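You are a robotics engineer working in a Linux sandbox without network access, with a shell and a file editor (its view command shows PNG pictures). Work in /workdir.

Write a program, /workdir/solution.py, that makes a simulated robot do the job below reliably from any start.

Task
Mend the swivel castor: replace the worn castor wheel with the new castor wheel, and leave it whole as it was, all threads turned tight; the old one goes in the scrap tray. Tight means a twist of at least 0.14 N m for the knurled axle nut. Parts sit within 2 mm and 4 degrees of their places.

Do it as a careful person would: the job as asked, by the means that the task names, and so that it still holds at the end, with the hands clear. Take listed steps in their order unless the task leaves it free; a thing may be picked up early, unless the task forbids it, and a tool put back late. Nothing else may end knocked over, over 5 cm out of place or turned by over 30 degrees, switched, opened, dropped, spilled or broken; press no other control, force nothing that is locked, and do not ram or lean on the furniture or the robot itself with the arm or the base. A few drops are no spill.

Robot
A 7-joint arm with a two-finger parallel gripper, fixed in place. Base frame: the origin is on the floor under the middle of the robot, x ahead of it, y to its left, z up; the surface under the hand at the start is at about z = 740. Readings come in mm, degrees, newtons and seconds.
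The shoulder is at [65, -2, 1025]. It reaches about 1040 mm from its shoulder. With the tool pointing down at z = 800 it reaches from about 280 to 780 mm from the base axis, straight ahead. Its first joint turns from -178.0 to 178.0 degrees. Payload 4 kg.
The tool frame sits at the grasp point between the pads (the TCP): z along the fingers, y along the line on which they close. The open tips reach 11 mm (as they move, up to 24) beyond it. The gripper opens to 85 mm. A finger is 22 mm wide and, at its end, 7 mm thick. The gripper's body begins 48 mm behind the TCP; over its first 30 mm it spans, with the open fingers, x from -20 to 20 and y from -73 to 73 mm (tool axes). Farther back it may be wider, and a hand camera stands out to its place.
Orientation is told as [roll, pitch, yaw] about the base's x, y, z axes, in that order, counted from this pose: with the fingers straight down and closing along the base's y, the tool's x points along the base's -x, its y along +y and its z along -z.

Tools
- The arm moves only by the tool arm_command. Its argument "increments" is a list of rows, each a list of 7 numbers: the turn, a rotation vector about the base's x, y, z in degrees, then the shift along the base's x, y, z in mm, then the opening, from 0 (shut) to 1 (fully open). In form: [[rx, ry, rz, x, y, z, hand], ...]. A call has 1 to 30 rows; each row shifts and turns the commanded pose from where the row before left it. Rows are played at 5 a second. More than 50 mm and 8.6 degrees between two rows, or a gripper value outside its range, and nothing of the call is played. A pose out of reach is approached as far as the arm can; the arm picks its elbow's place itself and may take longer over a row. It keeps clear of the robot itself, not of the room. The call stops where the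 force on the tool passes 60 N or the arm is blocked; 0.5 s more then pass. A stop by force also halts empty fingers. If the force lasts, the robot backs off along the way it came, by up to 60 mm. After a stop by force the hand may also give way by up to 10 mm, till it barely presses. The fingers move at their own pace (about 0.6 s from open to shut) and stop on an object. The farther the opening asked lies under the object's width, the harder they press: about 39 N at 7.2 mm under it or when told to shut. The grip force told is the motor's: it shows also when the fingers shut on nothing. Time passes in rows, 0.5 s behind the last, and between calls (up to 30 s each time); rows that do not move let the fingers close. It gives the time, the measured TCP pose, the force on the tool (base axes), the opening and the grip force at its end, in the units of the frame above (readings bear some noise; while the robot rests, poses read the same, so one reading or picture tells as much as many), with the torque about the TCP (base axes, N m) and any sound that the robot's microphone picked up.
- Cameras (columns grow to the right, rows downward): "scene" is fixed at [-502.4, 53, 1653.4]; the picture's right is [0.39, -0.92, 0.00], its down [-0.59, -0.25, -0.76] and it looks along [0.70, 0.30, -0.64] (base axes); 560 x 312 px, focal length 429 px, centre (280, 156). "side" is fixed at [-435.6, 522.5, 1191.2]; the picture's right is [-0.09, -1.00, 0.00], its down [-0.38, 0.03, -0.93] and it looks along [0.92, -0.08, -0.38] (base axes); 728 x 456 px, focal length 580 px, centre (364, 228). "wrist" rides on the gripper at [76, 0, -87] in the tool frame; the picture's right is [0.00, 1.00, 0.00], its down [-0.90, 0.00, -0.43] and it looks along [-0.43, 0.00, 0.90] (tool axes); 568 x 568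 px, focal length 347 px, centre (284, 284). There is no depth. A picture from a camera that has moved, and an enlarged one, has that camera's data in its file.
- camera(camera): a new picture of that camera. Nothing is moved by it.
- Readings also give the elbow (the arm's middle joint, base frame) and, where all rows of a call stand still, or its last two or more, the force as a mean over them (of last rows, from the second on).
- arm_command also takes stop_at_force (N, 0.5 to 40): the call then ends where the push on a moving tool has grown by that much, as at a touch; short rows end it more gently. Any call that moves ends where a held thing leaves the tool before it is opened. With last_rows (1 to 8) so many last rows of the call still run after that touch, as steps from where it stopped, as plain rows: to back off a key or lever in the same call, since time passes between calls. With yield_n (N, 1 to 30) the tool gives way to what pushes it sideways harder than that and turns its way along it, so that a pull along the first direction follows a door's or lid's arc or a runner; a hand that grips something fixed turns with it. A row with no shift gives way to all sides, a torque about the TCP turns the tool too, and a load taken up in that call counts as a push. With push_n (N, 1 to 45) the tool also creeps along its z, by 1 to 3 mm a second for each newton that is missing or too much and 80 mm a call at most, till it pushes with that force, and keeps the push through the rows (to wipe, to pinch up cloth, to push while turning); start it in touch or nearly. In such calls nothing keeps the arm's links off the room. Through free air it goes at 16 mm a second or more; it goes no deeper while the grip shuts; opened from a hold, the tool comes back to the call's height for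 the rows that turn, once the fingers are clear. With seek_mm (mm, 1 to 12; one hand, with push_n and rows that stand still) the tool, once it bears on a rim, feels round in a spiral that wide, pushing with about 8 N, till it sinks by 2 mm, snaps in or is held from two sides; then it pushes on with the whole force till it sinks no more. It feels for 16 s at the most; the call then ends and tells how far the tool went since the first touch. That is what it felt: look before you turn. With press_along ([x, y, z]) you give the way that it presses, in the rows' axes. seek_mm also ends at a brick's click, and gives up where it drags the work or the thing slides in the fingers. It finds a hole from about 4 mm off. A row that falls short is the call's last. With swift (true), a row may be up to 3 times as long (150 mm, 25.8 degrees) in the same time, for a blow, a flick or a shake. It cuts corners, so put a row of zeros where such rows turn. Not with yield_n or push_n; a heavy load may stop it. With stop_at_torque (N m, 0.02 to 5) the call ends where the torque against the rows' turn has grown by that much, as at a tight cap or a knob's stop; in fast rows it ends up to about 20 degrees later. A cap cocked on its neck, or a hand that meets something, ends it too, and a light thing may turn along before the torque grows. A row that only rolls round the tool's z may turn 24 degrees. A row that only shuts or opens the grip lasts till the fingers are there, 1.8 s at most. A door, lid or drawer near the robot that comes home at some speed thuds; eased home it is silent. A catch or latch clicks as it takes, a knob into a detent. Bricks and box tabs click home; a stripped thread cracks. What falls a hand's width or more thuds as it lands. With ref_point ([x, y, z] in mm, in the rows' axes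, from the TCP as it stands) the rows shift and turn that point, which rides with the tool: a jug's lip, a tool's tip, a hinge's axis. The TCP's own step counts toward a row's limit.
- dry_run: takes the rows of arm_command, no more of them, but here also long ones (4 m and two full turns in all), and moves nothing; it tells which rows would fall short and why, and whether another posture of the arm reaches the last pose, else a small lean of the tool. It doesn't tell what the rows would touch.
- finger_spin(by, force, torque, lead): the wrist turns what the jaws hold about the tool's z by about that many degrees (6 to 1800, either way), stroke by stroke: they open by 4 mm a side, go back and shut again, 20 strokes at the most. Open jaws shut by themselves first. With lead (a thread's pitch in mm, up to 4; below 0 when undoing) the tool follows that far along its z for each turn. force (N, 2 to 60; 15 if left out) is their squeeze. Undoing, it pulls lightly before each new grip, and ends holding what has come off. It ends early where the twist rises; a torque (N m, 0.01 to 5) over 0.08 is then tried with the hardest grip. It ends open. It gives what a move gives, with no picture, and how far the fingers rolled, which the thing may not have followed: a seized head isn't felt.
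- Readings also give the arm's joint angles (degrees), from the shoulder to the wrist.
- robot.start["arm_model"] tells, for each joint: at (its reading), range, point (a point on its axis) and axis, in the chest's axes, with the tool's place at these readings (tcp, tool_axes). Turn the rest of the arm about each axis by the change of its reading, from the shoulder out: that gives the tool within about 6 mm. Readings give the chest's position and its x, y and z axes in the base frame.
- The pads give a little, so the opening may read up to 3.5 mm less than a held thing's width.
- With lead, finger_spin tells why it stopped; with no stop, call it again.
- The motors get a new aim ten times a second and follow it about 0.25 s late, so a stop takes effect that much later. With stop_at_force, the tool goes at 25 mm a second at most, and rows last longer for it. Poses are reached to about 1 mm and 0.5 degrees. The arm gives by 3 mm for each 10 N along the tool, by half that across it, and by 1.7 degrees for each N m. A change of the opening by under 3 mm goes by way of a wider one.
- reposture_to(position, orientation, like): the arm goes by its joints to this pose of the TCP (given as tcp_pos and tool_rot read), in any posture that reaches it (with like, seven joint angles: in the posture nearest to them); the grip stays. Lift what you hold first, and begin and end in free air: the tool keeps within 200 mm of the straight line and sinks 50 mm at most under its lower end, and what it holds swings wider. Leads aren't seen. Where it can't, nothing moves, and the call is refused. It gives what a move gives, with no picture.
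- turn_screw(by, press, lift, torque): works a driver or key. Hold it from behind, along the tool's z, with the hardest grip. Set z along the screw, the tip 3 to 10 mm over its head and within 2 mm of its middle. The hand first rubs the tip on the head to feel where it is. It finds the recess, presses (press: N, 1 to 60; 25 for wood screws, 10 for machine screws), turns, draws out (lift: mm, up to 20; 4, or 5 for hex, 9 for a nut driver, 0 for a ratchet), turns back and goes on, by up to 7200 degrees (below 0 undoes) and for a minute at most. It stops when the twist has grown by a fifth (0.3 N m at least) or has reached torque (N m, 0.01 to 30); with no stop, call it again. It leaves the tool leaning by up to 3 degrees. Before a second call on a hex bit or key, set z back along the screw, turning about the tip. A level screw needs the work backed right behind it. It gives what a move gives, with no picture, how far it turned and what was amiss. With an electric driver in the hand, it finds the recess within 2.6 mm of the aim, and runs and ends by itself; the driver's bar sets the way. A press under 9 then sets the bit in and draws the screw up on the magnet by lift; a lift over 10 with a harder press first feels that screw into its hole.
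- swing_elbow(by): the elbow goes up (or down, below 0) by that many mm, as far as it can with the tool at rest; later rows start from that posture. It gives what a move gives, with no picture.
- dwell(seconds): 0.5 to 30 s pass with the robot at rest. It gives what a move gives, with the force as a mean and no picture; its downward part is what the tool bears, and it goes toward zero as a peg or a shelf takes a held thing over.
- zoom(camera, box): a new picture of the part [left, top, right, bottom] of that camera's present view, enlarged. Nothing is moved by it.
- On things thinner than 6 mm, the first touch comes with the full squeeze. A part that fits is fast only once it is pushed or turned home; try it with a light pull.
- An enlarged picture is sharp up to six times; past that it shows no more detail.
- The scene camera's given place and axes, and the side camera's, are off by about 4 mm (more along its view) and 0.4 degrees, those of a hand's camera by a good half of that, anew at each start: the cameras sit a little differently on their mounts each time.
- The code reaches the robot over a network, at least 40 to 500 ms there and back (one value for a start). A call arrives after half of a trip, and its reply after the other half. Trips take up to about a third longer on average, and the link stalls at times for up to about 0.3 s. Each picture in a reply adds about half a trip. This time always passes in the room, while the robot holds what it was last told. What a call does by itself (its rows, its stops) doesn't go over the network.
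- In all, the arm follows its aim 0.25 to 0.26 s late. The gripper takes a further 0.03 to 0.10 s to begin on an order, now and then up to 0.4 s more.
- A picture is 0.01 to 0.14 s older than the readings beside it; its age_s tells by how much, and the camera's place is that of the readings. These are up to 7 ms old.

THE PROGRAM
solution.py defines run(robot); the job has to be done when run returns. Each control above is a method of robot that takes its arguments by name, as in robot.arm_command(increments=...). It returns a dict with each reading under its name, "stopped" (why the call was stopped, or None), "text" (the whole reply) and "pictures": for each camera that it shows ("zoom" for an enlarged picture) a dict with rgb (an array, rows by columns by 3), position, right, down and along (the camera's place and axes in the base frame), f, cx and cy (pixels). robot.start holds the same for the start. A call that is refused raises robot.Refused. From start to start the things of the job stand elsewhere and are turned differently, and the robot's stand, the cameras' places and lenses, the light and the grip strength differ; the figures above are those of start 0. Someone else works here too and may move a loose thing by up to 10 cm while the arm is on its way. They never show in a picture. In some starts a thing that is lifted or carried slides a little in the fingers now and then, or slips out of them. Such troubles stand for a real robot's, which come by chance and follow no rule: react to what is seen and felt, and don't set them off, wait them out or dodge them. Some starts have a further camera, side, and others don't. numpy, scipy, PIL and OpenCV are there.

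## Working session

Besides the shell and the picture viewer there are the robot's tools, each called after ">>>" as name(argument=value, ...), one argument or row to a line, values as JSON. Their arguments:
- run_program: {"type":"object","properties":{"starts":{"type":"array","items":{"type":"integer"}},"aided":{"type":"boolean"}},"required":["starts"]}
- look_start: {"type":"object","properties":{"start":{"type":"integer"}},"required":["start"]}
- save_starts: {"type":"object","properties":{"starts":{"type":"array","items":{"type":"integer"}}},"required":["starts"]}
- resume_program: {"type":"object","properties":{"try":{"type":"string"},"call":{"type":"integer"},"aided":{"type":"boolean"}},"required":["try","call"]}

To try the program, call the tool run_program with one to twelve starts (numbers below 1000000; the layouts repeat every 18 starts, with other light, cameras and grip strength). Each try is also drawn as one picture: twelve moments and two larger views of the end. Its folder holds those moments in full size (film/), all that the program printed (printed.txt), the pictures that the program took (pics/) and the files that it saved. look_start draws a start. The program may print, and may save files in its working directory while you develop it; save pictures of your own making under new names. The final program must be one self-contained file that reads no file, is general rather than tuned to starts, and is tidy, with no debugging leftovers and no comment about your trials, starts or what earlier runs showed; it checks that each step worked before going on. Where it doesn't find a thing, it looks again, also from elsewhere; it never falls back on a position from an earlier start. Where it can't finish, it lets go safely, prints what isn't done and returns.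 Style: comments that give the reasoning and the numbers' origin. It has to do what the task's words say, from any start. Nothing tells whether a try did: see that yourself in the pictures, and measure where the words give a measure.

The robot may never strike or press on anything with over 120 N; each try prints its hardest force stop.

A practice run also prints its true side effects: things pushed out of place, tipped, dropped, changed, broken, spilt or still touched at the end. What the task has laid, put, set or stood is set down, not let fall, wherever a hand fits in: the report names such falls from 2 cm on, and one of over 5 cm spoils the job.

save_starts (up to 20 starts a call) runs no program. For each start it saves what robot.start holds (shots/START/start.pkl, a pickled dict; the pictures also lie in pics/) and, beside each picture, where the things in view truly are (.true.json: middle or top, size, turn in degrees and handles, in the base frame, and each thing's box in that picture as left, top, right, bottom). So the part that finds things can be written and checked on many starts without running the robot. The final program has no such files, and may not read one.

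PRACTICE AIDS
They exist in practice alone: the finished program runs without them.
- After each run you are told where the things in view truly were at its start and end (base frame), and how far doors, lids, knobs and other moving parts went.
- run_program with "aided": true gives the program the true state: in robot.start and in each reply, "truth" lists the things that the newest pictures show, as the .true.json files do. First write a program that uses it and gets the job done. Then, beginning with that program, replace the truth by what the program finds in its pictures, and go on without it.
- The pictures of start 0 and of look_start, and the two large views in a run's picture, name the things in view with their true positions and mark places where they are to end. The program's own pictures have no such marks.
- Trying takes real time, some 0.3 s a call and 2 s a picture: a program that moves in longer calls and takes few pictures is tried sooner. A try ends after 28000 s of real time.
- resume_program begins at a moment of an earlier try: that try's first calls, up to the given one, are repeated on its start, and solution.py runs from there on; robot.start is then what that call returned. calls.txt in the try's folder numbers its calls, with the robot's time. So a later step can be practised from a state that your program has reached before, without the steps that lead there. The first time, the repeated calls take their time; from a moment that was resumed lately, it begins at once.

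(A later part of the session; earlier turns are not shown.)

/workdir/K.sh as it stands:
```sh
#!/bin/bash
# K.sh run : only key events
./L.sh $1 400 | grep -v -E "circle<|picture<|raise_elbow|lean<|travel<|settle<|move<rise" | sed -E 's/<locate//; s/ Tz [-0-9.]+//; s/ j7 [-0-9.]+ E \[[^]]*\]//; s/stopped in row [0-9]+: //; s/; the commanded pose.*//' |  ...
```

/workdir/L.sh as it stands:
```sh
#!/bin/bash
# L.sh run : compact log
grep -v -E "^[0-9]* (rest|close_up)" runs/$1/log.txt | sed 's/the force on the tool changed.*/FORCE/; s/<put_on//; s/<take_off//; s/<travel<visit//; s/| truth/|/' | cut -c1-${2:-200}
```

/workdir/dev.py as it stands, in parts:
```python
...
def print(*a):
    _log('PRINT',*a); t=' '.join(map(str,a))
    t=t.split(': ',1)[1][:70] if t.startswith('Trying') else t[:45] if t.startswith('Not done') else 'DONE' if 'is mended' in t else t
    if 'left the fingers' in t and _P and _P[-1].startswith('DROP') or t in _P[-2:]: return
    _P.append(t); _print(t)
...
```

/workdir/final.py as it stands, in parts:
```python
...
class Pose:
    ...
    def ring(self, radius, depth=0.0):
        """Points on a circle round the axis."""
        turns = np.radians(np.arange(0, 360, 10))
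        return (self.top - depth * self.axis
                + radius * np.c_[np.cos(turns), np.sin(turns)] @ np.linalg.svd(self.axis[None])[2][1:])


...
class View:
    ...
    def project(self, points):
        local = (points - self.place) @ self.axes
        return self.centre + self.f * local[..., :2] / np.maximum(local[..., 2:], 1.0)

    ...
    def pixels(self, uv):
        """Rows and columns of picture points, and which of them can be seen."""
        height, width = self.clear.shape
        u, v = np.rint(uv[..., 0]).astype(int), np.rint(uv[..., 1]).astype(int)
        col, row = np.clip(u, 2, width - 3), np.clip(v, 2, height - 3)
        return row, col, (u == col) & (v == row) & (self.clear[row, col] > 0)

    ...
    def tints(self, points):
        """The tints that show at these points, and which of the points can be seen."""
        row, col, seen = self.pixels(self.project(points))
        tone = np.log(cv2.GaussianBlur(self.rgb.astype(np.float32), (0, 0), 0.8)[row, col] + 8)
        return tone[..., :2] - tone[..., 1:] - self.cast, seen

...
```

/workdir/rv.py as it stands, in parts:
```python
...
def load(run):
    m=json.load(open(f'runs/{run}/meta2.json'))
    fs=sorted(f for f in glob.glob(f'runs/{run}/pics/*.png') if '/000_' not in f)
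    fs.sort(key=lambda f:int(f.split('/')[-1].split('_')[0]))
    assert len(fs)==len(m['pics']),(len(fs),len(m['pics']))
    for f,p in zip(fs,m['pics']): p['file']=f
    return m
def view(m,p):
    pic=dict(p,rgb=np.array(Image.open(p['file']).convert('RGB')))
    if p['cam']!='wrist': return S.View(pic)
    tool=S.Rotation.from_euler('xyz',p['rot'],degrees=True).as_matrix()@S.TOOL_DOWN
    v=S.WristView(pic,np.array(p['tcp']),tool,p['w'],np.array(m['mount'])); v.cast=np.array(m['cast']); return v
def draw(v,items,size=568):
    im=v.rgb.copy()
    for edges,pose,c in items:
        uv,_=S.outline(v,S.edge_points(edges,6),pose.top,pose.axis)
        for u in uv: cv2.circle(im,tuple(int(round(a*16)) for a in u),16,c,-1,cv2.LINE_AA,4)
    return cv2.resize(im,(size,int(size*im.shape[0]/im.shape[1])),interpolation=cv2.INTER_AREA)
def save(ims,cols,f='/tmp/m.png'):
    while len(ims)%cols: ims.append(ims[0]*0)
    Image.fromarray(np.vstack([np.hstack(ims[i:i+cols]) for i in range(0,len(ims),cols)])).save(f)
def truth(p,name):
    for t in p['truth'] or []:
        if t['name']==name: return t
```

>>> run_program(
  starts=[100,101,102,103,104,105,106,107,108,109],
  aided=true,
)

```text
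start 100: the program ran to its end; ended at 5455 s after 2011 calls; force stops 0; side effects: none; picture: runs/030_start100/film.png
truly, at the start (base frame, mm): new castor wheel middle [226.0, 527.0, 754.0], turned 110.0 degrees; thread guard middle [410.0, 481.0, 803.0], turned -45.0 degrees; hub cap middle [410.0, 481.0, 817.0], turned -45.0 degrees; worn castor wheel middle [410.0, 481.0, 783.0], turned -45.0 degrees; castor scrap top [615.0, 363.0, 744.0], turned -54.0 degrees
truly, at the end (base frame, mm): new castor wheel middle [410.0, 481.0, 783.0], turned 62.0 degrees; wheel bearing middle [410.0, 481.0, 798.0], turned -28.0 degrees; thread guard middle [410.0, 481.0, 803.0], turned -90.0 degrees; knurled axle nut middle [410.0, 481.0, 814.0], turned 150.0 degrees; hub cap middle [468.0, 358.0, 749.0], turned 175.0 degrees; worn castor wheel middle [631.0, 355.0, 758.0], turned -64.0 degrees; scrap tray middle [630.0, 354.0, 756.0], turned -49.0 degrees; castor leaflet middle [684.0, 633.0, 873.0], turned -51.0 degrees; purple gift box middle [159.0, 732.0, 757.0], turned -45.0 degrees
DROP take off the hub cap r 83 z [740.0, 757.0] tilt 180
DROP take off the axle nut r 34 z [797.0, 812.0] tilt 174
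DROP put the worn wheel in the scrap tray r 98 z [738.0, 781.0] tilt 7
DROP fit the new wheel r 58 z [732.0, 805.0] tilt 19
DROP fit the bearing r 75 z [740.0, 753.0] tilt 180
the arm stopped short: out of reach.
Not done: fit the axle nut; fit the hub cap.
calls 2001 clock 5454.4 grip 24.8

start 101: the program ran to its end; ended at 3508 s after 1796 calls; force stops 0; side effects: none; picture: runs/030_start101/film.png
truly, at the start (base frame, mm): new castor wheel middle [619.0, 137.0, 754.0], turned 28.0 degrees; thread guard middle [630.0, 0.0, 803.0], turned -90.0 degrees; hub cap middle [630.0, 0.0, 817.0], turned -90.0 degrees; worn castor wheel middle [630.0, 0.0, 783.0], turned -90.0 degrees; castor scrap top [659.0, -221.0, 744.0], turned -102.0 degrees; purple gift box middle [630.0, 355.0, 757.0], turned -90.0 degrees
truly, at the end (base frame, mm): new castor wheel middle [631.0, 1.0, 783.0], turned 28.0 degrees; thread guard middle [710.0, 92.0, 745.0], turned -90.0 degrees; knurled axle nut middle [557.0, 68.0, 746.0], turned -106.0 degrees; hub cap middle [561.0, -15.0, 749.0], turned -89.0 degrees; worn castor wheel middle [659.0, -216.0, 758.0], turned -90.0 degrees; castor scrap top [659.0, -221.0, 744.0], turned -102.0 degrees; castor leaflet middle [906.0, -2.0, 873.0], turned -91.0 degrees; scrap tray middle [659.0, -221.0, 756.0], turned -102.0 degrees
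DROP take off the axle nut r 100 z [740.0, 752.0] tilt 0
DROP take off the bearing r 29 z [780.0, 816.0] tilt 62
DROP fit the bearing r 442 z [46.0, 59.0] tilt 180
the hand met something.
Not done: fit the bearing; fit the thread gua
calls 1790 clock 3507.8 grip 36.4

start 102: the program ran to its end; ended at 776 s after 442 calls; force stops 0; side effects: none; picture: runs/030_start102/film.png
truly, at the start (base frame, mm): new castor wheel middle [642.0, 100.0, 754.0], turned 166.0 degrees; thread guard middle [680.0, -50.0, 803.0], turned -90.0 degrees; hub cap middle [680.0, -50.0, 817.0], turned -90.0 degrees; worn castor wheel middle [680.0, -50.0, 783.0], turned -90.0 degrees; castor scrap top [648.0, -251.0, 744.0], turned -101.0 degrees; scrap tray middle [648.0, -251.0, 756.0], turned -101.0 degrees
truly, at the end (base frame, mm): new castor wheel middle [642.0, 100.0, 754.0], turned 166.0 degrees; wheel bearing middle [552.0, -62.0, 747.0], turned -90.0 degrees; thread guard middle [584.0, 16.0, 745.0], turned -90.0 degrees; knurled axle nut middle [587.0, -114.0, 746.0], turned 70.0 degrees; hub cap middle [731.0, 52.0, 749.0], turned -90.0 degrees; worn castor wheel middle [650.0, -246.0, 758.0], turned -89.0 degrees; castor scrap top [649.0, -251.0, 744.0], turned -100.0 degrees; scrap tray middle [649.0, -251.0, 756.0], turned -100.0 degrees; castor leaflet middle [984.0, -32.0, 873.0], turned -89.0 degrees
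no scrap tray in sight.
Not done: put the worn wheel in the scrap tra
calls 442 clock 776.4 grip 33.4

start 103: the program ran to its end; ended at 760 s after 448 calls; force stops 0; side effects: none; picture: runs/030_start103/film.png
truly, at the start (base frame, mm): new castor wheel middle [612.0, 202.0, 754.0], turned -72.0 degrees; thread guard middle [630.0, 50.0, 803.0], turned -90.0 degrees; hub cap middle [630.0, 50.0, 817.0], turned -90.0 degrees; worn castor wheel middle [630.0, 50.0, 783.0], turned -90.0 degrees; castor scrap top [728.0, -164.0, 744.0], turned -73.0 degrees; scrap tray middle [728.0, -164.0, 756.0], turned -73.0 degrees
truly, at the end (base frame, mm): new castor wheel middle [612.0, 202.0, 754.0], turned -72.0 degrees; wheel bearing middle [614.0, -73.0, 747.0], turned -91.0 degrees; thread guard middle [541.0, 124.0, 745.0], turned -90.0 degrees; knurled axle nut middle [542.0, -22.0, 746.0], turned 80.0 degrees; hub cap middle [702.0, 138.0, 749.0], turned -90.0 degrees; worn castor wheel middle [726.0, -157.0, 758.0], turned -92.0 degrees; castor scrap top [731.0, -164.0, 744.0], turned -73.0 degrees; scrap tray middle [731.0, -164.0, 756.0], turned -73.0 degrees; castor leaflet middle [943.0, 80.0, 873.0], turned -92.0 degrees
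no scrap tray in sight.
Not done: put the worn wheel in the scrap tra
calls 448 clock 759.9 grip 30.4

start 104: the program ran to its end; ended at 1874 s after 1041 calls; force stops 3, the hardest at 60 N; side effects: none; picture: runs/030_start104/film.png
truly, at the start (base frame, mm): new castor wheel middle [643.0, 105.0, 754.0], turned 49.0 degrees; thread guard middle [630.0, -50.0, 803.0], turned -90.0 degrees; hub cap middle [630.0, -50.0, 817.0], turned -90.0 degrees; worn castor wheel middle [630.0, -50.0, 783.0], turned -90.0 degrees; castor scrap top [682.0, -250.0, 744.0], turned -65.0 degrees
truly, at the end (base frame, mm): new castor wheel middle [643.0, 105.0, 754.0], turned 49.0 degrees; thread guard middle [629.0, -50.0, 803.0], turned -48.0 degrees; knurled axle nut middle [630.0, -50.0, 814.0], turned -90.0 degrees; hub cap middle [580.0, -82.0, 753.0], turned -32.0 degrees; worn castor wheel middle [630.0, -50.0, 783.0], turned -90.0 degrees; castor scrap top [682.0, -250.0, 744.0], turned -65.0 degrees; scrap tray middle [682.0, -250.0, 756.0], turned -65.0 degrees; castor leaflet middle [926.0, -16.0, 873.0], turned -88.0 degrees; purple gift box middle [630.0, 305.0, 757.0], turned -90.0 degrees
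DROP take off the hub cap r 60 z [738.0, 768.0] tilt 164
the arm stopped short: stopped in row 3: the arm was blocked; the comm
the hub cap has left the fingers.
the arm stopped short: stopped in row 3: the held thing left the tool;
the arm stopped short: stopped in row 5: the arm was blocked; the comm
the hub cap has left the fingers.
the arm stopped short: stopped in row 3: the arm was blocked; the comm
Not done: take off the hub cap; take off the 
calls 1039 clock 1874.0 grip 39.2

start 105: the program ran to its end; ended at 4550 s after 2436 calls; force stops 1, the hardest at 60 N; side effects: castor cap on the floor; picture: runs/030_start105/film.png
truly, at the start (base frame, mm): new castor wheel middle [589.0, 210.0, 754.0], turned 6.0 degrees; thread guard middle [630.0, 50.0, 803.0], turned -90.0 degrees; hub cap middle [630.0, 50.0, 817.0], turned -90.0 degrees; worn castor wheel middle [630.0, 50.0, 783.0], turned -90.0 degrees; castor scrap top [692.0, -189.0, 744.0], turned -93.0 degrees
truly, at the end (base frame, mm): new castor wheel middle [630.0, 50.0, 783.0], turned 6.0 degrees; thread guard middle [629.0, 50.0, 803.0], turned -65.0 degrees; knurled axle nut middle [630.0, 50.0, 814.0], turned -95.0 degrees; worn castor wheel middle [694.0, -183.0, 758.0], turned -5.0 degrees; castor leaflet middle [877.0, 156.0, 873.0], turned -87.0 degrees; scrap tray middle [698.0, -190.0, 756.0], turned -92.0 degrees; purple gift box middle [630.0, 405.0, 757.0], turned -90.0 degrees
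DROP take off the hub cap r 0 z [809.0, 827.0] tilt 0
DROP take off the bearing r 265 z [740.0, 753.0] tilt 180
the hand met something.
DROP put the worn wheel in the scrap tray r 73 z [734.0, 794.0] tilt 13
the worn wheel doesn't stand where it can be gripped.
DROP fit the bearing r 131 z [740.0, 753.0] tilt 0
The nut holds 0.22 N m.
DROP fit the hub cap r 264 z [-1.0, 35.0] tilt 90
the arm stopped short: stopped in row 3: the arm was blocked; the comm
the hub cap has left the fingers.
the arm stopped short: stopped in row 3: the held thing left the tool;
Not done: fit the hub cap.
calls 2426 clock 4549.6 grip 33.6

start 106: the program ran to its end; ended at 1350 s after 695 calls; force stops 0; side effects: none; picture: runs/030_start106/film.png
truly, at the start (base frame, mm): new castor wheel middle [551.0, 188.0, 754.0], turned 110.0 degrees; thread guard middle [580.0, 50.0, 803.0], turned -90.0 degrees; hub cap middle [580.0, 50.0, 817.0], turned -90.0 degrees; worn castor wheel middle [580.0, 50.0, 783.0], turned -90.0 degrees; castor scrap top [609.0, -152.0, 744.0], turned -111.0 degrees
truly, at the end (base frame, mm): new castor wheel middle [551.0, 188.0, 754.0], turned 110.0 degrees; wheel bearing middle [500.0, -88.0, 747.0], turned -90.0 degrees; thread guard middle [480.0, 110.0, 745.0], turned -92.0 degrees; knurled axle nut middle [652.0, 139.0, 746.0], turned 112.0 degrees; hub cap middle [492.0, -22.0, 749.0], turned -90.0 degrees; worn castor wheel middle [610.0, -147.0, 758.0], turned -91.0 degrees; castor scrap top [612.0, -152.0, 744.0], turned -111.0 degrees; scrap tray middle [612.0, -152.0, 756.0], turned -111.0 degrees; castor leaflet middle [859.0, 156.0, 873.0], turned -84.0 degrees
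DROP take off the axle nut r 0 z [816.0, 828.0] tilt 0
DROP take off the thread guard r 0 z [798.0, 808.0] tilt 0
no scrap tray in sight.
the worn wheel has left the fingers.
the arm stopped short: stopped in row 2: the held thing left the tool;
no scrap tray in sight.
Not done: put the worn wheel in the scrap tra
calls 691 clock 1349.9 grip 22.7

start 107: the program ran to its end; ended at 4233 s after 1716 calls; force stops 0; side effects: none; picture: runs/030_start107/film.png
truly, at the start (base frame, mm): new castor wheel middle [520.0, 66.0, 754.0], turned -115.0 degrees; thread guard middle [630.0, -50.0, 803.0], turned -90.0 degrees; hub cap middle [630.0, -50.0, 817.0], turned -90.0 degrees; worn castor wheel middle [630.0, -50.0, 783.0], turned -90.0 degrees; castor scrap top [610.0, -261.0, 744.0], turned -102.0 degrees; purple gift box middle [630.0, 305.0, 757.0], turned -90.0 degrees
truly, at the end (base frame, mm): new castor wheel middle [630.0, -49.0, 783.0], turned -13.0 degrees; thread guard middle [630.0, -50.0, 803.0], turned -123.0 degrees; knurled axle nut middle [630.0, -50.0, 814.0], turned -93.0 degrees; hub cap middle [662.0, 125.0, 749.0], turned -3.0 degrees; worn castor wheel middle [612.0, -256.0, 758.0], turned -89.0 degrees; castor scrap top [610.0, -261.0, 744.0], turned -102.0 degrees; scrap tray middle [610.0, -261.0, 756.0], turned -102.0 degrees; castor leaflet middle [908.0, 4.0, 873.0], turned -89.0 degrees; purple gift box middle [630.0, 305.0, 757.0], turned -90.0 degrees
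DROP take off the hub cap r 84 z [740.0, 757.0] tilt 180
DROP take off the thread guard r 133 z [740.0, 750.0] tilt 180
the arm stopped short: out of reach.
DROP fit the new wheel r 77 z [738.0, 783.0] tilt 8
DROP fit the bearing r 26 z [792.0, 805.0] tilt 0
DROP fit the axle nut r 125 z [740.0, 752.0] tilt 180
the arm stopped short: out of reach.
the nut holds only 0.05 N m.
Not done: fit the axle nut; fit the hub cap.
calls 1706 clock 4233.4 grip 39.8

start 108: the program ran to its end; ended at 1482 s after 704 calls; force stops 0; side effects: none; picture: runs/030_start108/film.png
truly, at the start (base frame, mm): new castor wheel middle [143.0, 557.0, 754.0], turned -125.0 degrees; thread guard middle [300.0, 480.0, 803.0], turned 0.0 degrees; hub cap middle [300.0, 480.0, 817.0], turned 0.0 degrees; worn castor wheel middle [300.0, 480.0, 783.0], turned 0.0 degrees; castor scrap top [507.0, 436.0, 744.0], turned 19.0 degrees; purple gift box middle [-55.0, 480.0, 757.0], turned 0.0 degrees; pink gift box middle [-255.0, 408.0, 757.0], turned 0.0 degrees
truly, at the end (base frame, mm): new castor wheel middle [502.0, 437.0, 758.0], turned 68.0 degrees; wheel bearing middle [300.0, 480.0, 798.0], turned -172.0 degrees; thread guard middle [300.0, 480.0, 803.0], turned 0.0 degrees; knurled axle nut middle [300.0, 480.0, 814.0], turned -36.0 degrees; hub cap middle [300.0, 480.0, 817.0], turned 3.0 degrees; worn castor wheel middle [300.0, 479.0, 783.0], turned 48.0 degrees; scrap tray middle [508.0, 437.0, 756.0], turned 19.0 degrees; castor leaflet middle [407.0, 777.0, 873.0], turned 2.0 degrees; purple gift box middle [-55.0, 480.0, 757.0], turned 0.0 degrees
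DROP put the worn wheel in the scrap tray r 64 z [738.0, 792.0] tilt 14
DROP fit the new wheel r 206 z [744.0, 772.0] tilt 0
DROP fit the bearing r 166 z [740.0, 753.0] tilt 180
The nut holds 0.22 N m.
DONE
calls 698 clock 1481.7 grip 40.7

start 109: the program ran to its end; ended at 1315 s after 653 calls; force stops 0; side effects: none; picture: runs/030_start109/film.png
truly, at the start (base frame, mm): new castor wheel middle [690.0, 96.0, 754.0], turned -31.0 degrees; thread guard middle [680.0, -50.0, 803.0], turned -90.0 degrees; hub cap middle [680.0, -50.0, 817.0], turned -90.0 degrees; worn castor wheel middle [680.0, -50.0, 783.0], turned -90.0 degrees; castor scrap top [723.0, -284.0, 744.0], turned -105.0 degrees
truly, at the end (base frame, mm): new castor wheel middle [679.0, -50.0, 783.0], turned -29.0 degrees; wheel bearing middle [680.0, -50.0, 798.0], turned -92.0 degrees; thread guard middle [681.0, -50.0, 803.0], turned -91.0 degrees; knurled axle nut middle [680.0, -50.0, 814.0], turned -105.0 degrees; hub cap middle [680.0, -50.0, 817.0], turned -59.0 degrees; worn castor wheel middle [723.0, -276.0, 758.0], turned -40.0 degrees; castor scrap top [723.0, -284.0, 744.0], turned -105.0 degrees; scrap tray middle [723.0, -284.0, 756.0], turned -105.0 degrees; castor leaflet middle [973.0, 21.0, 873.0], turned -86.0 degrees; purple gift box middle [680.0, 305.0, 757.0], turned -90.0 degrees
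DROP take off the axle nut r 0 z [816.0, 828.0] tilt 0
DROP take off the thread guard r 43 z [786.0, 818.0] tilt 15
DROP put the worn wheel in the scrap tray r 68 z [732.0, 802.0] tilt 18
DROP fit the new wheel r 86 z [738.0, 778.0] tilt 5
The nut holds 0.22 N m.
DONE
calls 645 clock 1314.6 grip 24.6
```

```bash
cd /workdir; ./K.sh 030_start107 220 | sed -n '/DROP fit the axle/,$p' | head -42 | grep -v twist | cut -c1-200; grep -h -E "out of reach.*\(|leant|blocked" runs/030_start10*/log.txt | grep -v PRINT | sed -E 's/<locate<[a-z_]*//; s/ Tz.*j7/ j7/; s/out of reach, approached as far as the arm can//' | cut -c1-250 | head -24
```

```text
PRINT DROP fit the axle nut r 125 z [740.0, 752.0] tilt 180
770 move<carry 1436.8 [629.1, -50.8, 852.3] [0.1, 0.1, -94.6] F [0.05, 0.01, 0.02] w 0.3 31.5 ['stopped: the held thing left the tool']
PRINT Trying to fit the axle nut: the axle nut has left the fingers.
      fallen axle nut sup 0.87 [703.01  51.3  746.  ] tilt 2 | [703.0, 51.0, 746.0] 180 3s
796 move 1476.4 [704.6, 51.8, 861.0] [-0.3, 0.0, -94.2] F [-0.3, -0.9, 0.9] w 39.7 0.1 
797 move<approach 1479.5 [703.4, 51.7, 801.5] [-0.2, 0.0, -94.0] F [1.0, -0.2, -0.2] w 39.7 0.1 
      sight axle nut (10, 3) OK sup 0.91 [703.36  51.19 751.63] tilt 0.0 | [703.0, 51.0, 746.0] [740.0, 752.0] 180
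      sight axle nut (10,) OK sup 0.90 [703.36  51.23 751.71] tilt 0.0 | [703.0, 51.0, 746.0] [740.0, 752.0] 180
801 move<approach<pick 1483.9 [703.5, 50.8, 782.1] [-0.3, 0.0, -94.0] F [0.2, -0.4, 0.0] w 39.7 0.0 
      sight axle nut (4, 3) OK sup 0.93 [703.2   50.9  751.58] tilt 0.0 | [703.0, 51.0, 746.0] [740.0, 752.0] 180
      sight axle nut (4,) OK sup 0.93 [703.2   50.98 751.71] tilt 0.0 | [703.0, 51.0, 746.0] [740.0, 752.0] 180
805 move<approach<pick 1488.2 [702.5, 50.7, 765.2] [-0.3, 0.0, -94.0] F [-0.5, 0.3, -0.1] w 39.7 0.2 
807 jaws<seize<pick 1490.4 [702.9, 50.5, 765.3] [0.2, 0.2, -94.5] F [-0.11, 0.25, 0.18] w 22.6 38.5 
808 move<pick 1491.4 [704.0, 50.8, 775.8] [0.2, 0.2, -94.5] F [0.3, 0.4, -0.3] w 22.6 38.7 
809 move<carry 1494.2 [630.6, -50.8, 853.1] [-0.1, -0.1, -94.5] F [-0.03, -0.3, -0.56] w 22.6 38.9 
      sight axle nut (3, 4, 5) OK sup 0.94 [630.71 -50.14 839.16] tilt 0.6 | [631.0, -50.0, 833.0] [827.0, 840.0] 180
813 move<settle 1497.8 [629.7, -51.1, 848.5] [-0.1, -0.1, -94.5] F [0.9, -0.8, 0.0] w 22.6 38.6 
814 move 1502.3 [630.5, -49.9, 832.7] [-0.1, -0.1, -94.5] F [0.0, -0.5, 0.7] w 22.6 38.6 ["FORCE
815 spin<screw_home 1565.7 [629.4, -49.0, 831.8] [-0.4, 0.0, -14.9] F [0.06, 0.16, -0.16] w 34.6 0.0 ['fingers rolled: 1000.0', 'strokes: 6']
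816 spin<screw_home 1636.5 [630.7, -50.1, 831.8] [-0.7, 0.0, -15.1] F [-0.02, 0.14, 0.01] w 34.6 0.1 ['fingers rolled: 900.0', 'strokes: 6']
817 spin<screw_home 1707.8 [629.6, -49.8, 832.9] [-0.8, 0.5, -15.3] F [-0.13, 0.19, -0.1] w 34.6 0.0 ['fingers rolled: 900.0', 'strokes: 6']
818 jaws<screw_home 1709.4 [629.6, -49.8, 832.8] [-0.7, 0.5, -15.3] F [0.23, -0.13, -0.04] w 22.3 38.6 
10 unwind<survey 10.7 [350.0, 14.9, 1102.9] [1.2, -11.3, 29.2] F [-5.6, 3.4, 1.5] j7 -118.0 E [ 28 140] ['stops so far: 1', 'stopped: the arm was blocked (hand on something outside); the commanded pose is now the measured one']
1076 move<rise<screw_home<put_on 2261.5 [399.9, 477.6, 831.7] [0.6, -2.7, 14.6] F [-0.4, 0.5, 0.1] j7 -175.5 E [ 83 416] [': row 1 (row 1: joint 7 at its end (1 is at the shoulder); short by 30.0 mm and 1.0 degrees)', 'stops so far: 1']
1077 move<rise<back_off 2262.3 [398.2, 477.4, 844.9] [0.6, -2.7, 15.1] F [-0.4, 0.2, -0.2] j7 -175.2 E [ 84 418] [': row 1 (row 1: joint 7 at its end (1 is at the shoulder); short by 19.0 mm and 0.0 degrees)', 'stops so far: 1']
1078 move<rise<back_off 2263.2 [397.3, 477.9, 861.6] [0.6, -2.7, 15.1] F [-0.2, -1.2, 0.5] j7 -175.5 E [ 88 416] [': row 1 (row 1: joint 7 at its end (1 is at the shoulder); short by 9.0 mm and 0.0 degrees)', 'stops so far: 1']
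1079 move<rise<let_go 2264.2 [394.4, 477.3, 891.5] [0.6, -2.7, 16.1] F [-0.8, -0.3, -0.4] j7 -175.1 E [ 88 413] [': row 2 (row 2: joint 7 at its end (1 is at the shoulder); short by 32.0 mm and 1.0 degrees)', 'stops so far: 1']
1211 move<rise<screw_home<put_on 2721.3 [398.5, 476.7, 840.6] [0.3, -1.6, 15.2] F [-0.1, -0.1, -0.2] j7 -175.3 E [ 96 420] [': row 1 (row 1: joint 7 at its end (1 is at the shoulder); short by 21.0 mm and 1.0 degrees)', 'stops so far: 1']
1212 move<rise<back_off 2722.4 [396.7, 477.3, 868.0] [0.4, -1.5, 15.8] F [0.2, 0.1, 0.0] j7 -175.4 E [ 90 414] [': row 2 (row 2: joint 7 at its end (1 is at the shoulder); short by 29.0 mm and 1.0 degrees)', 'stops so far: 1']
1213 move<rise<back_off 2723.2 [395.5, 477.0, 885.7] [0.3, -1.6, 16.3] F [0.1, 0.4, 0.4] j7 -175.3 E [ 96 411] [': row 1 (row 1: joint 7 at its end (1 is at the shoulder); short by 10.0 mm and 0.0 degrees)', 'stops so far: 1']
1214 move<rise<let_go 2724.5 [395.0, 475.8, 908.7] [0.3, -1.6, 16.3] F [0.1, -0.6, -0.4] j7 -175.8 E [112 414] [': row 1 (row 1: joint 6, 7 at its end (1 is at the shoulder); short by 12.0 mm and 0.0 degrees)', 'stops so far: 1']
1340 move<rise<screw_home<put_on 3173.7 [402.3, 479.0, 832.0] [-0.3, -2.1, 16.2] F [0.2, 0.8, -0.4] j7 -175.0 E [ 89 416] [': row 1 (row 1: joint 7 at its end (1 is at the shoulder); short by 31.0 mm and 2.0 degrees)', 'stops so far: 1']
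1341 move<rise<back_off 3174.8 [400.8, 479.4, 866.1] [-0.4, -2.1, 16.7] F [-0.4, 1.0, -0.3] j7 -175.2 E [ 93 412] [': row 2 (row 2: joint 7 at its end (1 is at the shoulder); short by 30.0 mm and 0.0 degrees)', 'stops so far: 1']
1342 move<rise<back_off 3175.6 [399.1, 480.2, 884.7] [-0.4, -2.1, 17.2] F [0.0, 0.7, -0.1] j7 -175.3 E [103 418] [': row 1 (row 1: joint 7 at its end (1 is at the shoulder); short by 11.0 mm and 1.0 degrees)', 'stops so far: 1']
1343 move<rise<let_go 3176.4 [397.4, 480.3, 896.1] [-0.6, -2.1, 17.7] F [-0.2, 0.3, 0.4] j7 -175.1 E [106 414] [': row 1 (row 1: joint 7 at its end (1 is at the shoulder); short by 24.0 mm and 0.0 degrees)', 'stops so far: 1']
1469 move<rise<screw_home<put_on 3626.1 [385.7, 483.0, 849.2] [-1.4, 0.9, 18.7] F [-0.2, -0.5, 0.2] j7 -175.3 E [ 92 414] [': row 1 (row 1: joint 7 at its end (1 is at the shoulder); short by 10.0 mm and 1.0 degrees)', 'stops so far: 1']
1600 move<rise<screw_home<put_on 4079.8 [403.5, 479.0, 831.7] [0.2, -2.0, 15.6] F [0.4, 0.1, 0.5] j7 -175.4 E [ 89 418] [': row 1 (row 1: joint 7 at its end (1 is at the shoulder); short by 31.0 mm and 2.0 degrees)', 'stops so far: 1']
1601 move<rise<back_off 4080.6 [401.4, 479.6, 853.2] [0.2, -2.0, 16.1] F [1.3, 0.3, -0.8] j7 -175.3 E [ 91 416] [': row 1 (row 1: joint 7 at its end (1 is at the shoulder); short by 11.0 mm and 1.0 degrees)', 'stops so far: 1']
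1602 move<rise<back_off 4081.5 [400.4, 480.1, 867.2] [0.1, -2.1, 16.6] F [-0.2, 0.0, 0.1] j7 -175.2 E [ 99 418] [': row 1 (row 1: joint 7 at its end (1 is at the shoulder); short by 6.0 mm and 0.0 degrees)', 'stops so far: 1']
1603 move<rise<let_go 4082.3 [399.1, 480.0, 887.2] [-0.2, -2.2, 17.1] F [-0.1, -0.3, 0.0] j7 -175.3 E [106 416] [': row 1 (row 1: joint 7 at its end (1 is at the shoulder); short by 10.0 mm and 0.0 degrees)', 'stops so far: 1']
1731 move<rise<screw_home<put_on 4533.0 [387.4, 479.1, 848.7] [-1.8, 0.0, 17.8] F [0.1, 0.1, 0.5] j7 -175.2 E [ 90 418] [': row 1 (row 1: joint 7 at its end (1 is at the shoulder); short by 10.0 mm and 1.0 degrees)', 'stops so far: 1']
1732 move<rise<back_off 4534.2 [387.2, 477.4, 883.9] [-1.5, 0.2, 18.3] F [-0.5, 0.1, 0.3] j7 -175.1 E [111 418] [': row 2 (row 2: joint 6, 7 at its end (1 is at the shoulder); short by 12.0 mm and 0.0 degrees)', 'stops so far: 1']
1865 move<rise<screw_home<put_on 4994.3 [379.3, 483.8, 834.9] [-2.4, -0.2, 18.3] F [0.3, 0.1, 0.2] j7 -175.7 E [ 80 417] [': row 1 (row 1: joint 7 at its end (1 is at the shoulder); short by 23.0 mm and 1.0 degrees)', 'stops so far: 1']
1866 move<rise<back_off 4995.1 [378.8, 483.6, 854.2] [-2.4, -0.2, 18.8] F [-0.2, -0.4, -0.6] j7 -175.4 E [ 82 416] [': row 1 (row 1: joint 7 at its end (1 is at the shoulder); short by 11.0 mm and 0.0 degrees)', 'stops so far: 1']
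1997 move<rise<screw_home<put_on 5450.5 [395.9, 480.0, 842.6] [0.2, 0.1, 16.4] F [-0.7, -0.9, 0.0] j7 -175.5 E [107 418] [': row 1 (row 1: joint 7 at its end (1 is at the shoulder); short by 20.0 mm and 1.0 degrees)', 'stops so far: 1']
1998 move<rise<back_off 5451.5 [393.7, 479.6, 868.5] [0.4, 0.1, 16.9] F [0.4, 0.0, 0.6] j7 -175.3 E [ 99 413] [': row 2 (row 2: joint 7 at its end (1 is at the shoulder); short by 27.0 mm and 1.0 degrees)', 'stops so far: 1']
```

```bash
cd /workdir && grep -h "unwind" runs/029*/log.txt runs/030*/log.txt | grep -c blocked; cat > x1.py <<'E'
from rv import *
ims=[]
for run in ('030_start107','030_start100'):
  m=load(run); got={}
  for p in m['pics']:
    t=truth(p,'knurled axle nut')
    if t and p['cam']=='wrist' and 'look<pick' in p['who'] and t['centre'][2]<750 and np.linalg.norm(np.array(t['centre'][:2])-p['tcp'][:2])<5: got[t['tilt']]=p
    if t and p['cam']=='wrist' and 'look<confirm' in p['who'] and t['centre'][2]<750 and np.linalg.norm(np.array(t['centre'][:2])-p['tcp'][:2])<5: got[t['tilt']+1]=p
  for k,p in got.items():
    v=view(m,p); im=cv2.resize(v.rgb[120:-80,100:-100],(420,420),interpolation=cv2.INTER_CUBIC); cv2.putText(im,str(k),(10,30),0,1,(255,0,0),2); ims.append(im)
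save(ims,3)
E
python x1.py
```

```text
2
```

View /tmp/m.png

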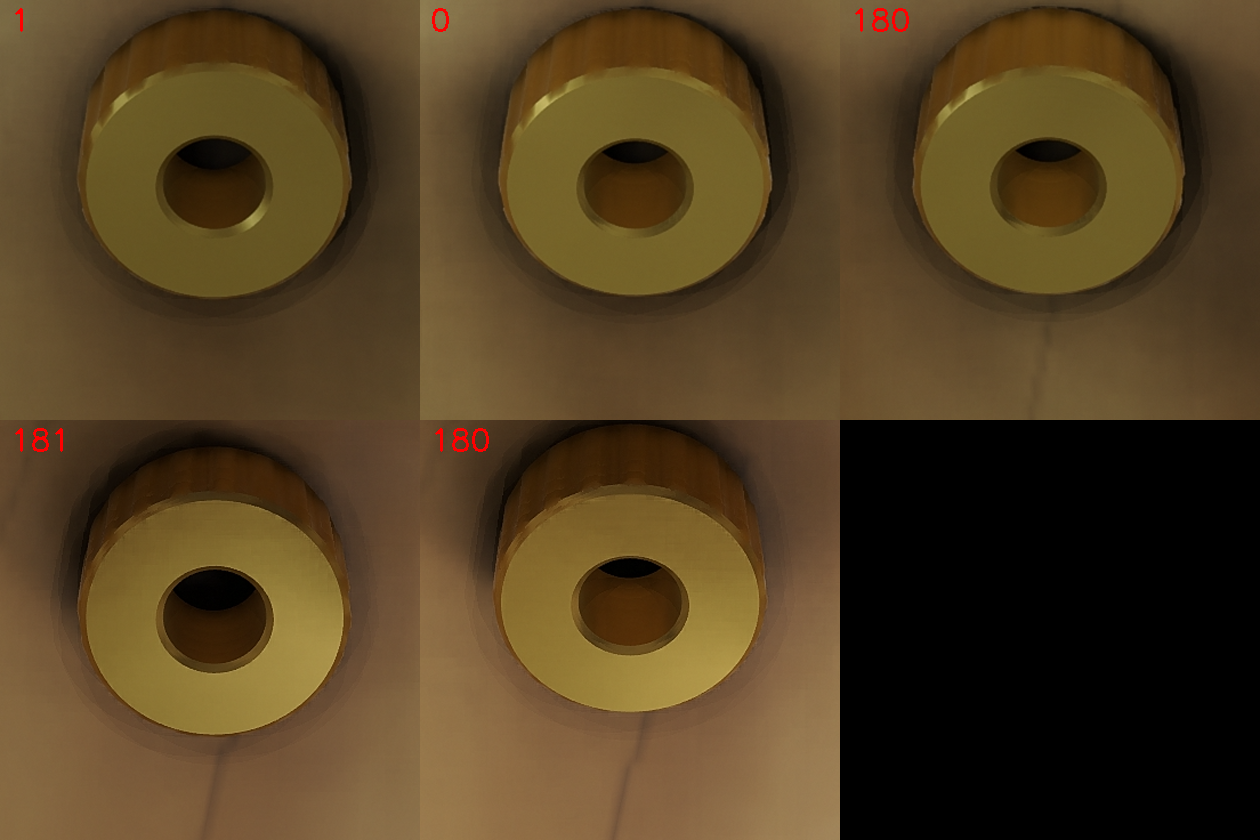

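```bash
cd /workdir && ./K.sh 030_start104 250 | sed -n '/DROP/,$p' | head -24;  ./K.sh 030_start105 250 | grep -B8 -m1 "blocked"; cat > x1.py <<'E'
from rv import *
import glob
ims=[]
for run in sorted(glob.glob('runs/025*'))+sorted(glob.glob('runs/029*')):
  try: m=load(run[5:])
  except Exception as e: continue
  out=[]
  for name,who in (('worn castor wheel','look<locate<scrap'),('worn castor wheel','look<confirm<scrap'),('new castor wheel','look<locate<put_on'),('new castor wheel','examine')):
    ps=[p for p in m['pics'] if who in p['who']]
    if not ps: continue
    p=ps[0]; t=truth(p,name)
    if not t: continue
    v=view(m,p); pose=S.Pose(np.array(t['centre'])+[0,0,14],S.UP); s=''
    for r,d in ((14,0),(28,11),(38.3,0),(44,0.5)):
        row,col,seen=v.pixels(v.project(pose.ring(r,d))); g=np.median(v.rgb[row,col][seen],0); ti,seen=v.tints(pose.ring(r,d))
        s+=' %3d'%g[1]
        if r==44: s+=' %.2f'%(np.median(ti[seen],0).sum())
        if r==38.3: s+=' %.2f'%(np.median(ti[seen],0).sum())
    out.append(s)
    if len(ims)<8: ims.append(draw(v,[],320))
  print(run[-3:],' |'.join(out))
save(ims,4)
E
python x1.py
```

```text
PRINT DROP take off the hub cap r 60 z [738.0, 768.0] tilt 164
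99 move<carry<set_down 162.9 [540.2, -120.4, 851.7] [0.0, 0.2, 85.3] F [-0.09, 0.25, 0.04] w 0.0 20.4 ['stopped: the held thing left the tool']
PRINT Trying to take off the hub cap: the hub cap has left the fingers.
      fallen hub cap sup 0.68 [579.99 -81.88 752.09] tilt 166 | [580.0, -82.0, 753.0] 164 2s
      fallen hub cap sup 0.48 [861.95  32.86 804.96] tilt 102 | [580.0, -82.0, 753.0] 164 2s
      fallen hub cap sup 0.51 [580.11 -81.94 751.82] tilt 167 | [580.0, -82.0, 753.0] 164 2s
      fallen hub cap sup 0.42 [611.34 -49.98 762.63] tilt 13 | [580.0, -82.0, 753.0] 164 2s
      fallen hub cap sup 0.34 [602.74 -26.55 797.34] tilt 55 | [580.0, -82.0, 753.0] 164 2s
      fallen hub cap sup 0.42 [636.16 -66.33 777.33] tilt 13 | [580.0, -82.0, 753.0] 164 2s
      fallen hub cap sup 0.73 [630.54 -49.98 801.94] tilt 11 | [580.0, -82.0, 753.0] 164 2s
      fallen hub cap sup 0.38 [637.49 -33.68 765.06] tilt 27 | [580.0, -82.0, 753.0] 164 2s
      fallen hub cap sup 0.38 [678.75 -85.01 758.49] tilt 85 | [580.0, -82.0, 753.0] 164 2s
      fallen hub cap sup 0.39 [646.72 -40.71 769.98] tilt 12 | [580.0, -82.0, 753.0] 164 2s
      fallen hub cap sup 0.40 [641.27 -35.16 759.41] tilt 15 | [580.0, -82.0, 753.0] 164 2s
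      grip False [630.12 -49.17 823.47] z [ 0.01 -0.02 -1.  ] x [ 0.47 -0.88  0.02] lean 1 w 34 cost 34.3 crowd 0.0
      grip False [543.68  19.37 770.02] z [-0.08  0.15 -0.98] x [ 0.46 -0.87 -0.17] lean 10 w 34 cost 2.5 crowd 0.0
153 move<approach<retrieve 267.0 [628.4, -48.6, 848.2] [0.0, 1.1, 118.1] F [-0.2, 0.9, -0.5] w 50.6 0.0 
154 move<approach<retrieve 268.7 [631.1, -48.4, 822.9] [0.0, 1.2, 118.1] F [0.6, 0.7, -0.6] w 50.6 0.1 
155 jaws<seize<retrieve 270.2 [630.8, -49.1, 823.7] [0.1, 1.2, 118.0] F [-0.37, -0.48, 1.52] w 34.6 38.5 
156 move<retrieve 272.0 [629.7, -49.0, 824.3] [0.2, 1.0, 118.0] F [0.1, 0.2, -0.1] w 34.6 38.3 ["FORCE
PRINT Trying to take off the hub cap: the arm stopped short: the arm was blocked
158 move<carry<set_down<back_off 275.8 [585.5, -90.3, 858.4] [2.8, 1.6, 100.9] F [-0.4, -1.8, -0.8] w 0.0 31.2 ['stops so far: 1', 'the held thing left the tool
PRINT Trying to clear the hand: the hub cap has left the fingers.
      fallen hub cap sup 0.67 [580.   -81.94 751.93] tilt 168 | [580.0, -82.0, 753.0] 164 2s
      fallen hub cap sup 0.41 [642.58  63.48 767.85] tilt 12 | [961.0, -278.0, 17.0] 90 2s
      fallen hub cap sup 0.41 [642.6   63.35 767.15] tilt 12 | [961.0, -278.0, 17.0] 90 2s
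      grip False [629.87  50.32 823.56] z [-0.  0. -1.] x [ 0.54 -0.84 -0.  ] lean 0 w 34 cost 34.7 crowd 0.0
      grip False [606.7  161.62 769.76] z [-0.25 -0.08 -0.97] x [ 0.92  0.29 -0.26] lean 15 w 34 cost 4.5 crowd 0.0
1859 move<approach<retrieve 3588.5 [630.5, 48.2, 849.7] [-0.1, -0.1, 122.9] F [0.2, -0.6, 1.1] w 50.5 0.0 
1860 move<approach<retrieve 3590.3 [628.7, 51.9, 822.5] [-0.1, -0.1, 122.9] F [0.3, 0.3, -0.1] w 50.5 0.1 
1861 jaws<seize<retrieve 3591.7 [628.5, 51.7, 824.1] [-0.1, 0.0, 122.9] F [-0.3, 0.02, 2.15] w 34.3 32.6 
1862 move<retrieve 3593.3 [629.4, 51.8, 824.7] [-0.1, -0.1, 122.9] F [-1.2, 2.8, -3.3] w 34.3 32.2 ["FORCE
PRINT Trying to fit the hub cap: the arm stopped short: the arm was blocked
200  105  73 110 0.25  53 0.20 | 120  84 124 0.20  65 0.20 | 150 120 140 0.04  78 0.03 | 167 121 164 0.03  96 0.02
201  124  96 130 0.23  67 0.20 | 236 196 234 0.08 155 0.04
203  101  68 106 0.20  54 0.16 | 129  87 123 0.18  71 0.17 | 174 145 179 0.01 115 -0.03 | 215 168 211 0.00 135 -0.04
204   97  71 108 0.24  55 0.20 | 132  91 127 0.22  68 0.21 | 133 113 139 0.05  80 0.02 | 185 149 182 0.03 112 0.01
206  151 111 164 0.29  94 0.32 | 157 116 163 0.29  95 0.32 | 224 180 233 0.13 157 0.11 | 251 197 249 0.11 173 0.11
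207  116  85 129 0.25  67 0.22 | 149 108 139 0.23  83 0.23 | 157 129 164 0.08 101 0.04 | 185 144 184 0.07 115 0.04
numpy/_core/fromnumeric.py:3860: RuntimeWarning: Mean of empty slice.
  return _methods._mean(a, axis=axis, dtype=dtype,
numpy/_core/_methods.py:136: RuntimeWarning: invalid value encountered in divide
  ret = um.true_divide(
Traceback (most recent call last):
  File "/workdir/x1.py", line 16, in <module>
    s+=' %3d'%g[1]
       ~~~~~~^~~~~
ValueError: cannot convert float NaN to integer
```

View /tmp/m.png

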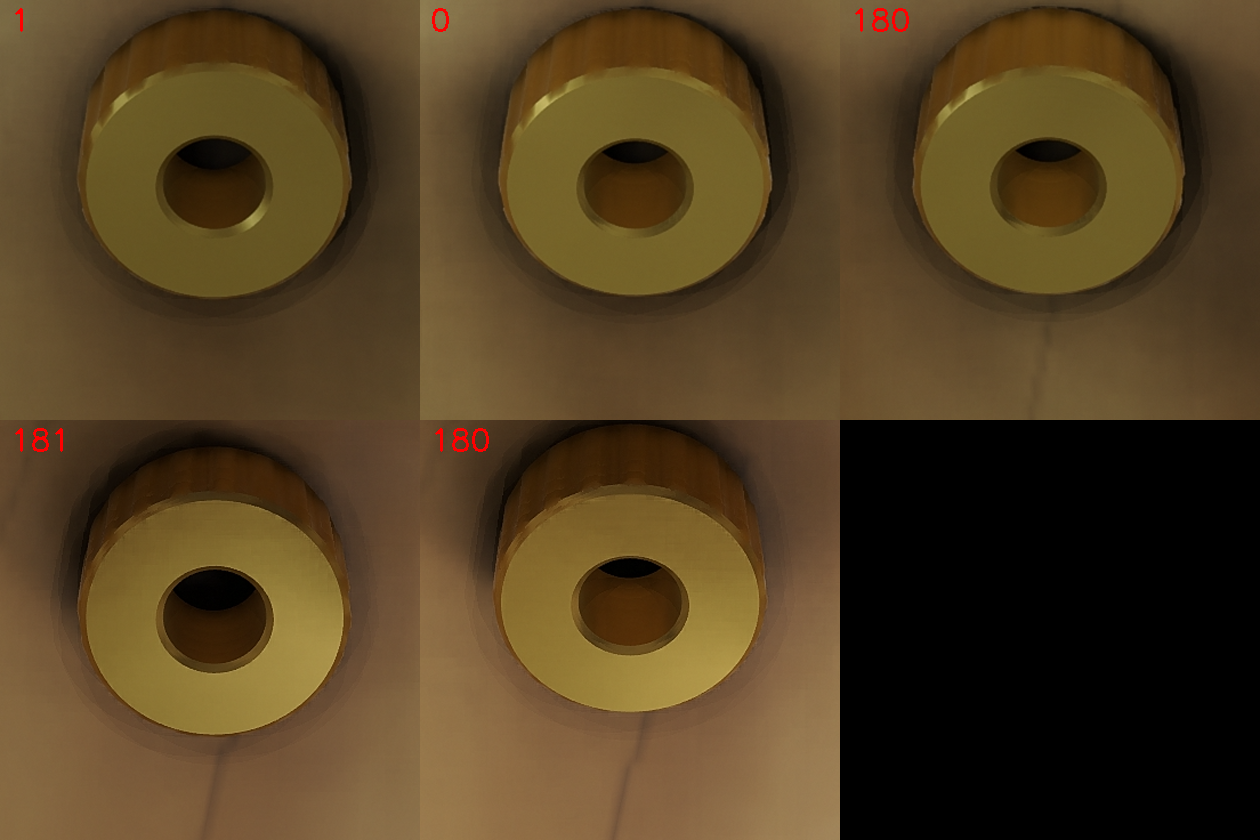

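```bash
cd /workdir && ls && wc -l src/*.py && cat build.sh && cat ed.py && cat drop.py
```

```text
K.sh
L.sh
a1.py
build.sh
cal.pkl
dev.py
drop.py
ds.py
e1.py
e2.py
e3.py
e4.py
e5.py
e6.py
ed.py
final.py
model.pkl
mont.py
pics
runs
rv.py
shots
solution.py
src
src_v1
src_v2
start0
t1.py
t10.py
t11.py
t12.py
t13.py
t14.py
t15.py
t2.py
t3.py
t4.py
t5.py
t6.py
t7.py
t8.py
t9.py
v0.py
x1.py
x2.py
xlib.py
   13 src/00_doc.py
   48 src/10_head.py
  108 src/20_parts.py
  148 src/25_hand.py
  276 src/30_vision.py
   74 src/40_colour.py
  199 src/50_arm.py
  593 src/60_job.py
 1459 total
#!/bin/bash
cd /workdir; cat src/[0-9]*.py > final.py
if [ "$1" = final ]; then cp final.py solution.py; else cat final.py dev.py $2 > solution.py; fi
python -c "import solution" && wc -l final.py
def sub(f,*pairs):
    s=open(f).read()
    for a,b in zip(pairs[::2],pairs[1::2]):
        assert s.count(a)==1,(s.count(a),a)
        s=s.replace(a,b)
    open(f,'w').write(s)
def span(f,a,b,new):
    s=open(f).read(); i=s.index(a); j=s.index(b,i+1) if b else len(s)
    open(f,'w').write(s[:i]+new+s[j:])
P,V,C,A,J='src/20_parts.py','src/30_vision.py','src/40_colour.py','src/50_arm.py','src/60_job.py'

# ---- DEV: lets parts go at random moments, to exercise the recoveries
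_D=dict(held=None,left=None,rng=None,p=0.4,range=(0,90),n={},done=[])
def _do(s,name,k):
    arm=_J[0].arm
    if _D['rng'] is None: _D['rng']=np.random.default_rng(int(_time.time()*1e6)%2**32)
    rng=_D['rng']
    if arm.held is not _D['held']:
        _D['held']=arm.held; _D['left']=None
        if arm.held:
            import sys
            f=sys._getframe(1)
            while f.f_code.co_name!='succeeds': f=f.f_back
            key=f.f_locals['name']
            if key not in _D['n'] and rng.random()<_D['p']: _D['left']=rng.uniform(*_D.get('range',(0,75))); _D['key']=key
            _D['n'][key]=1
    if name=='arm_command' and arm.held and _D['left'] is not None:
        rows=[list(r) for r in k['increments']]; p=arm.aim.copy()
        for i,r in enumerate(rows):
            q=p+r[3:6]; a,b=apart(p,_J[0].top)-_D['left'],apart(q,_J[0].top)-_D['left']; p=q
            if a*b<=0:
                part=arm.held; _D['left']=None
                rows=(rows+[[0.0]*7 for _ in range(4)])[:i+3]
                for r in rows[i:]: r[6]=(part.width+10)/85
                s.r.arm_command(increments=rows[:30])
                r=dict(s.r.arm_command(increments=[[0.0]*7]*6)); r['stopped']='the held thing left the tool'; r['text']+='\nstopped: the held thing left the tool'
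                s.r.dwell(seconds=2)
                t=[t for c in s.start['pictures'] for t in _pic(s,c) if t['name']==_N[part.name]]
                t=t[0] if t else None
                print('DROP',_D['key'],t and 'r %.0f z %s tilt %s'%(apart(np.array(t['centre']),_J[0].top),t['foot_top_z'],t['tilt']))
                return r
    return getattr(s.r,name)(**k)
def _pic(s,c): return s.camera(camera=c).get('truth') or []
```

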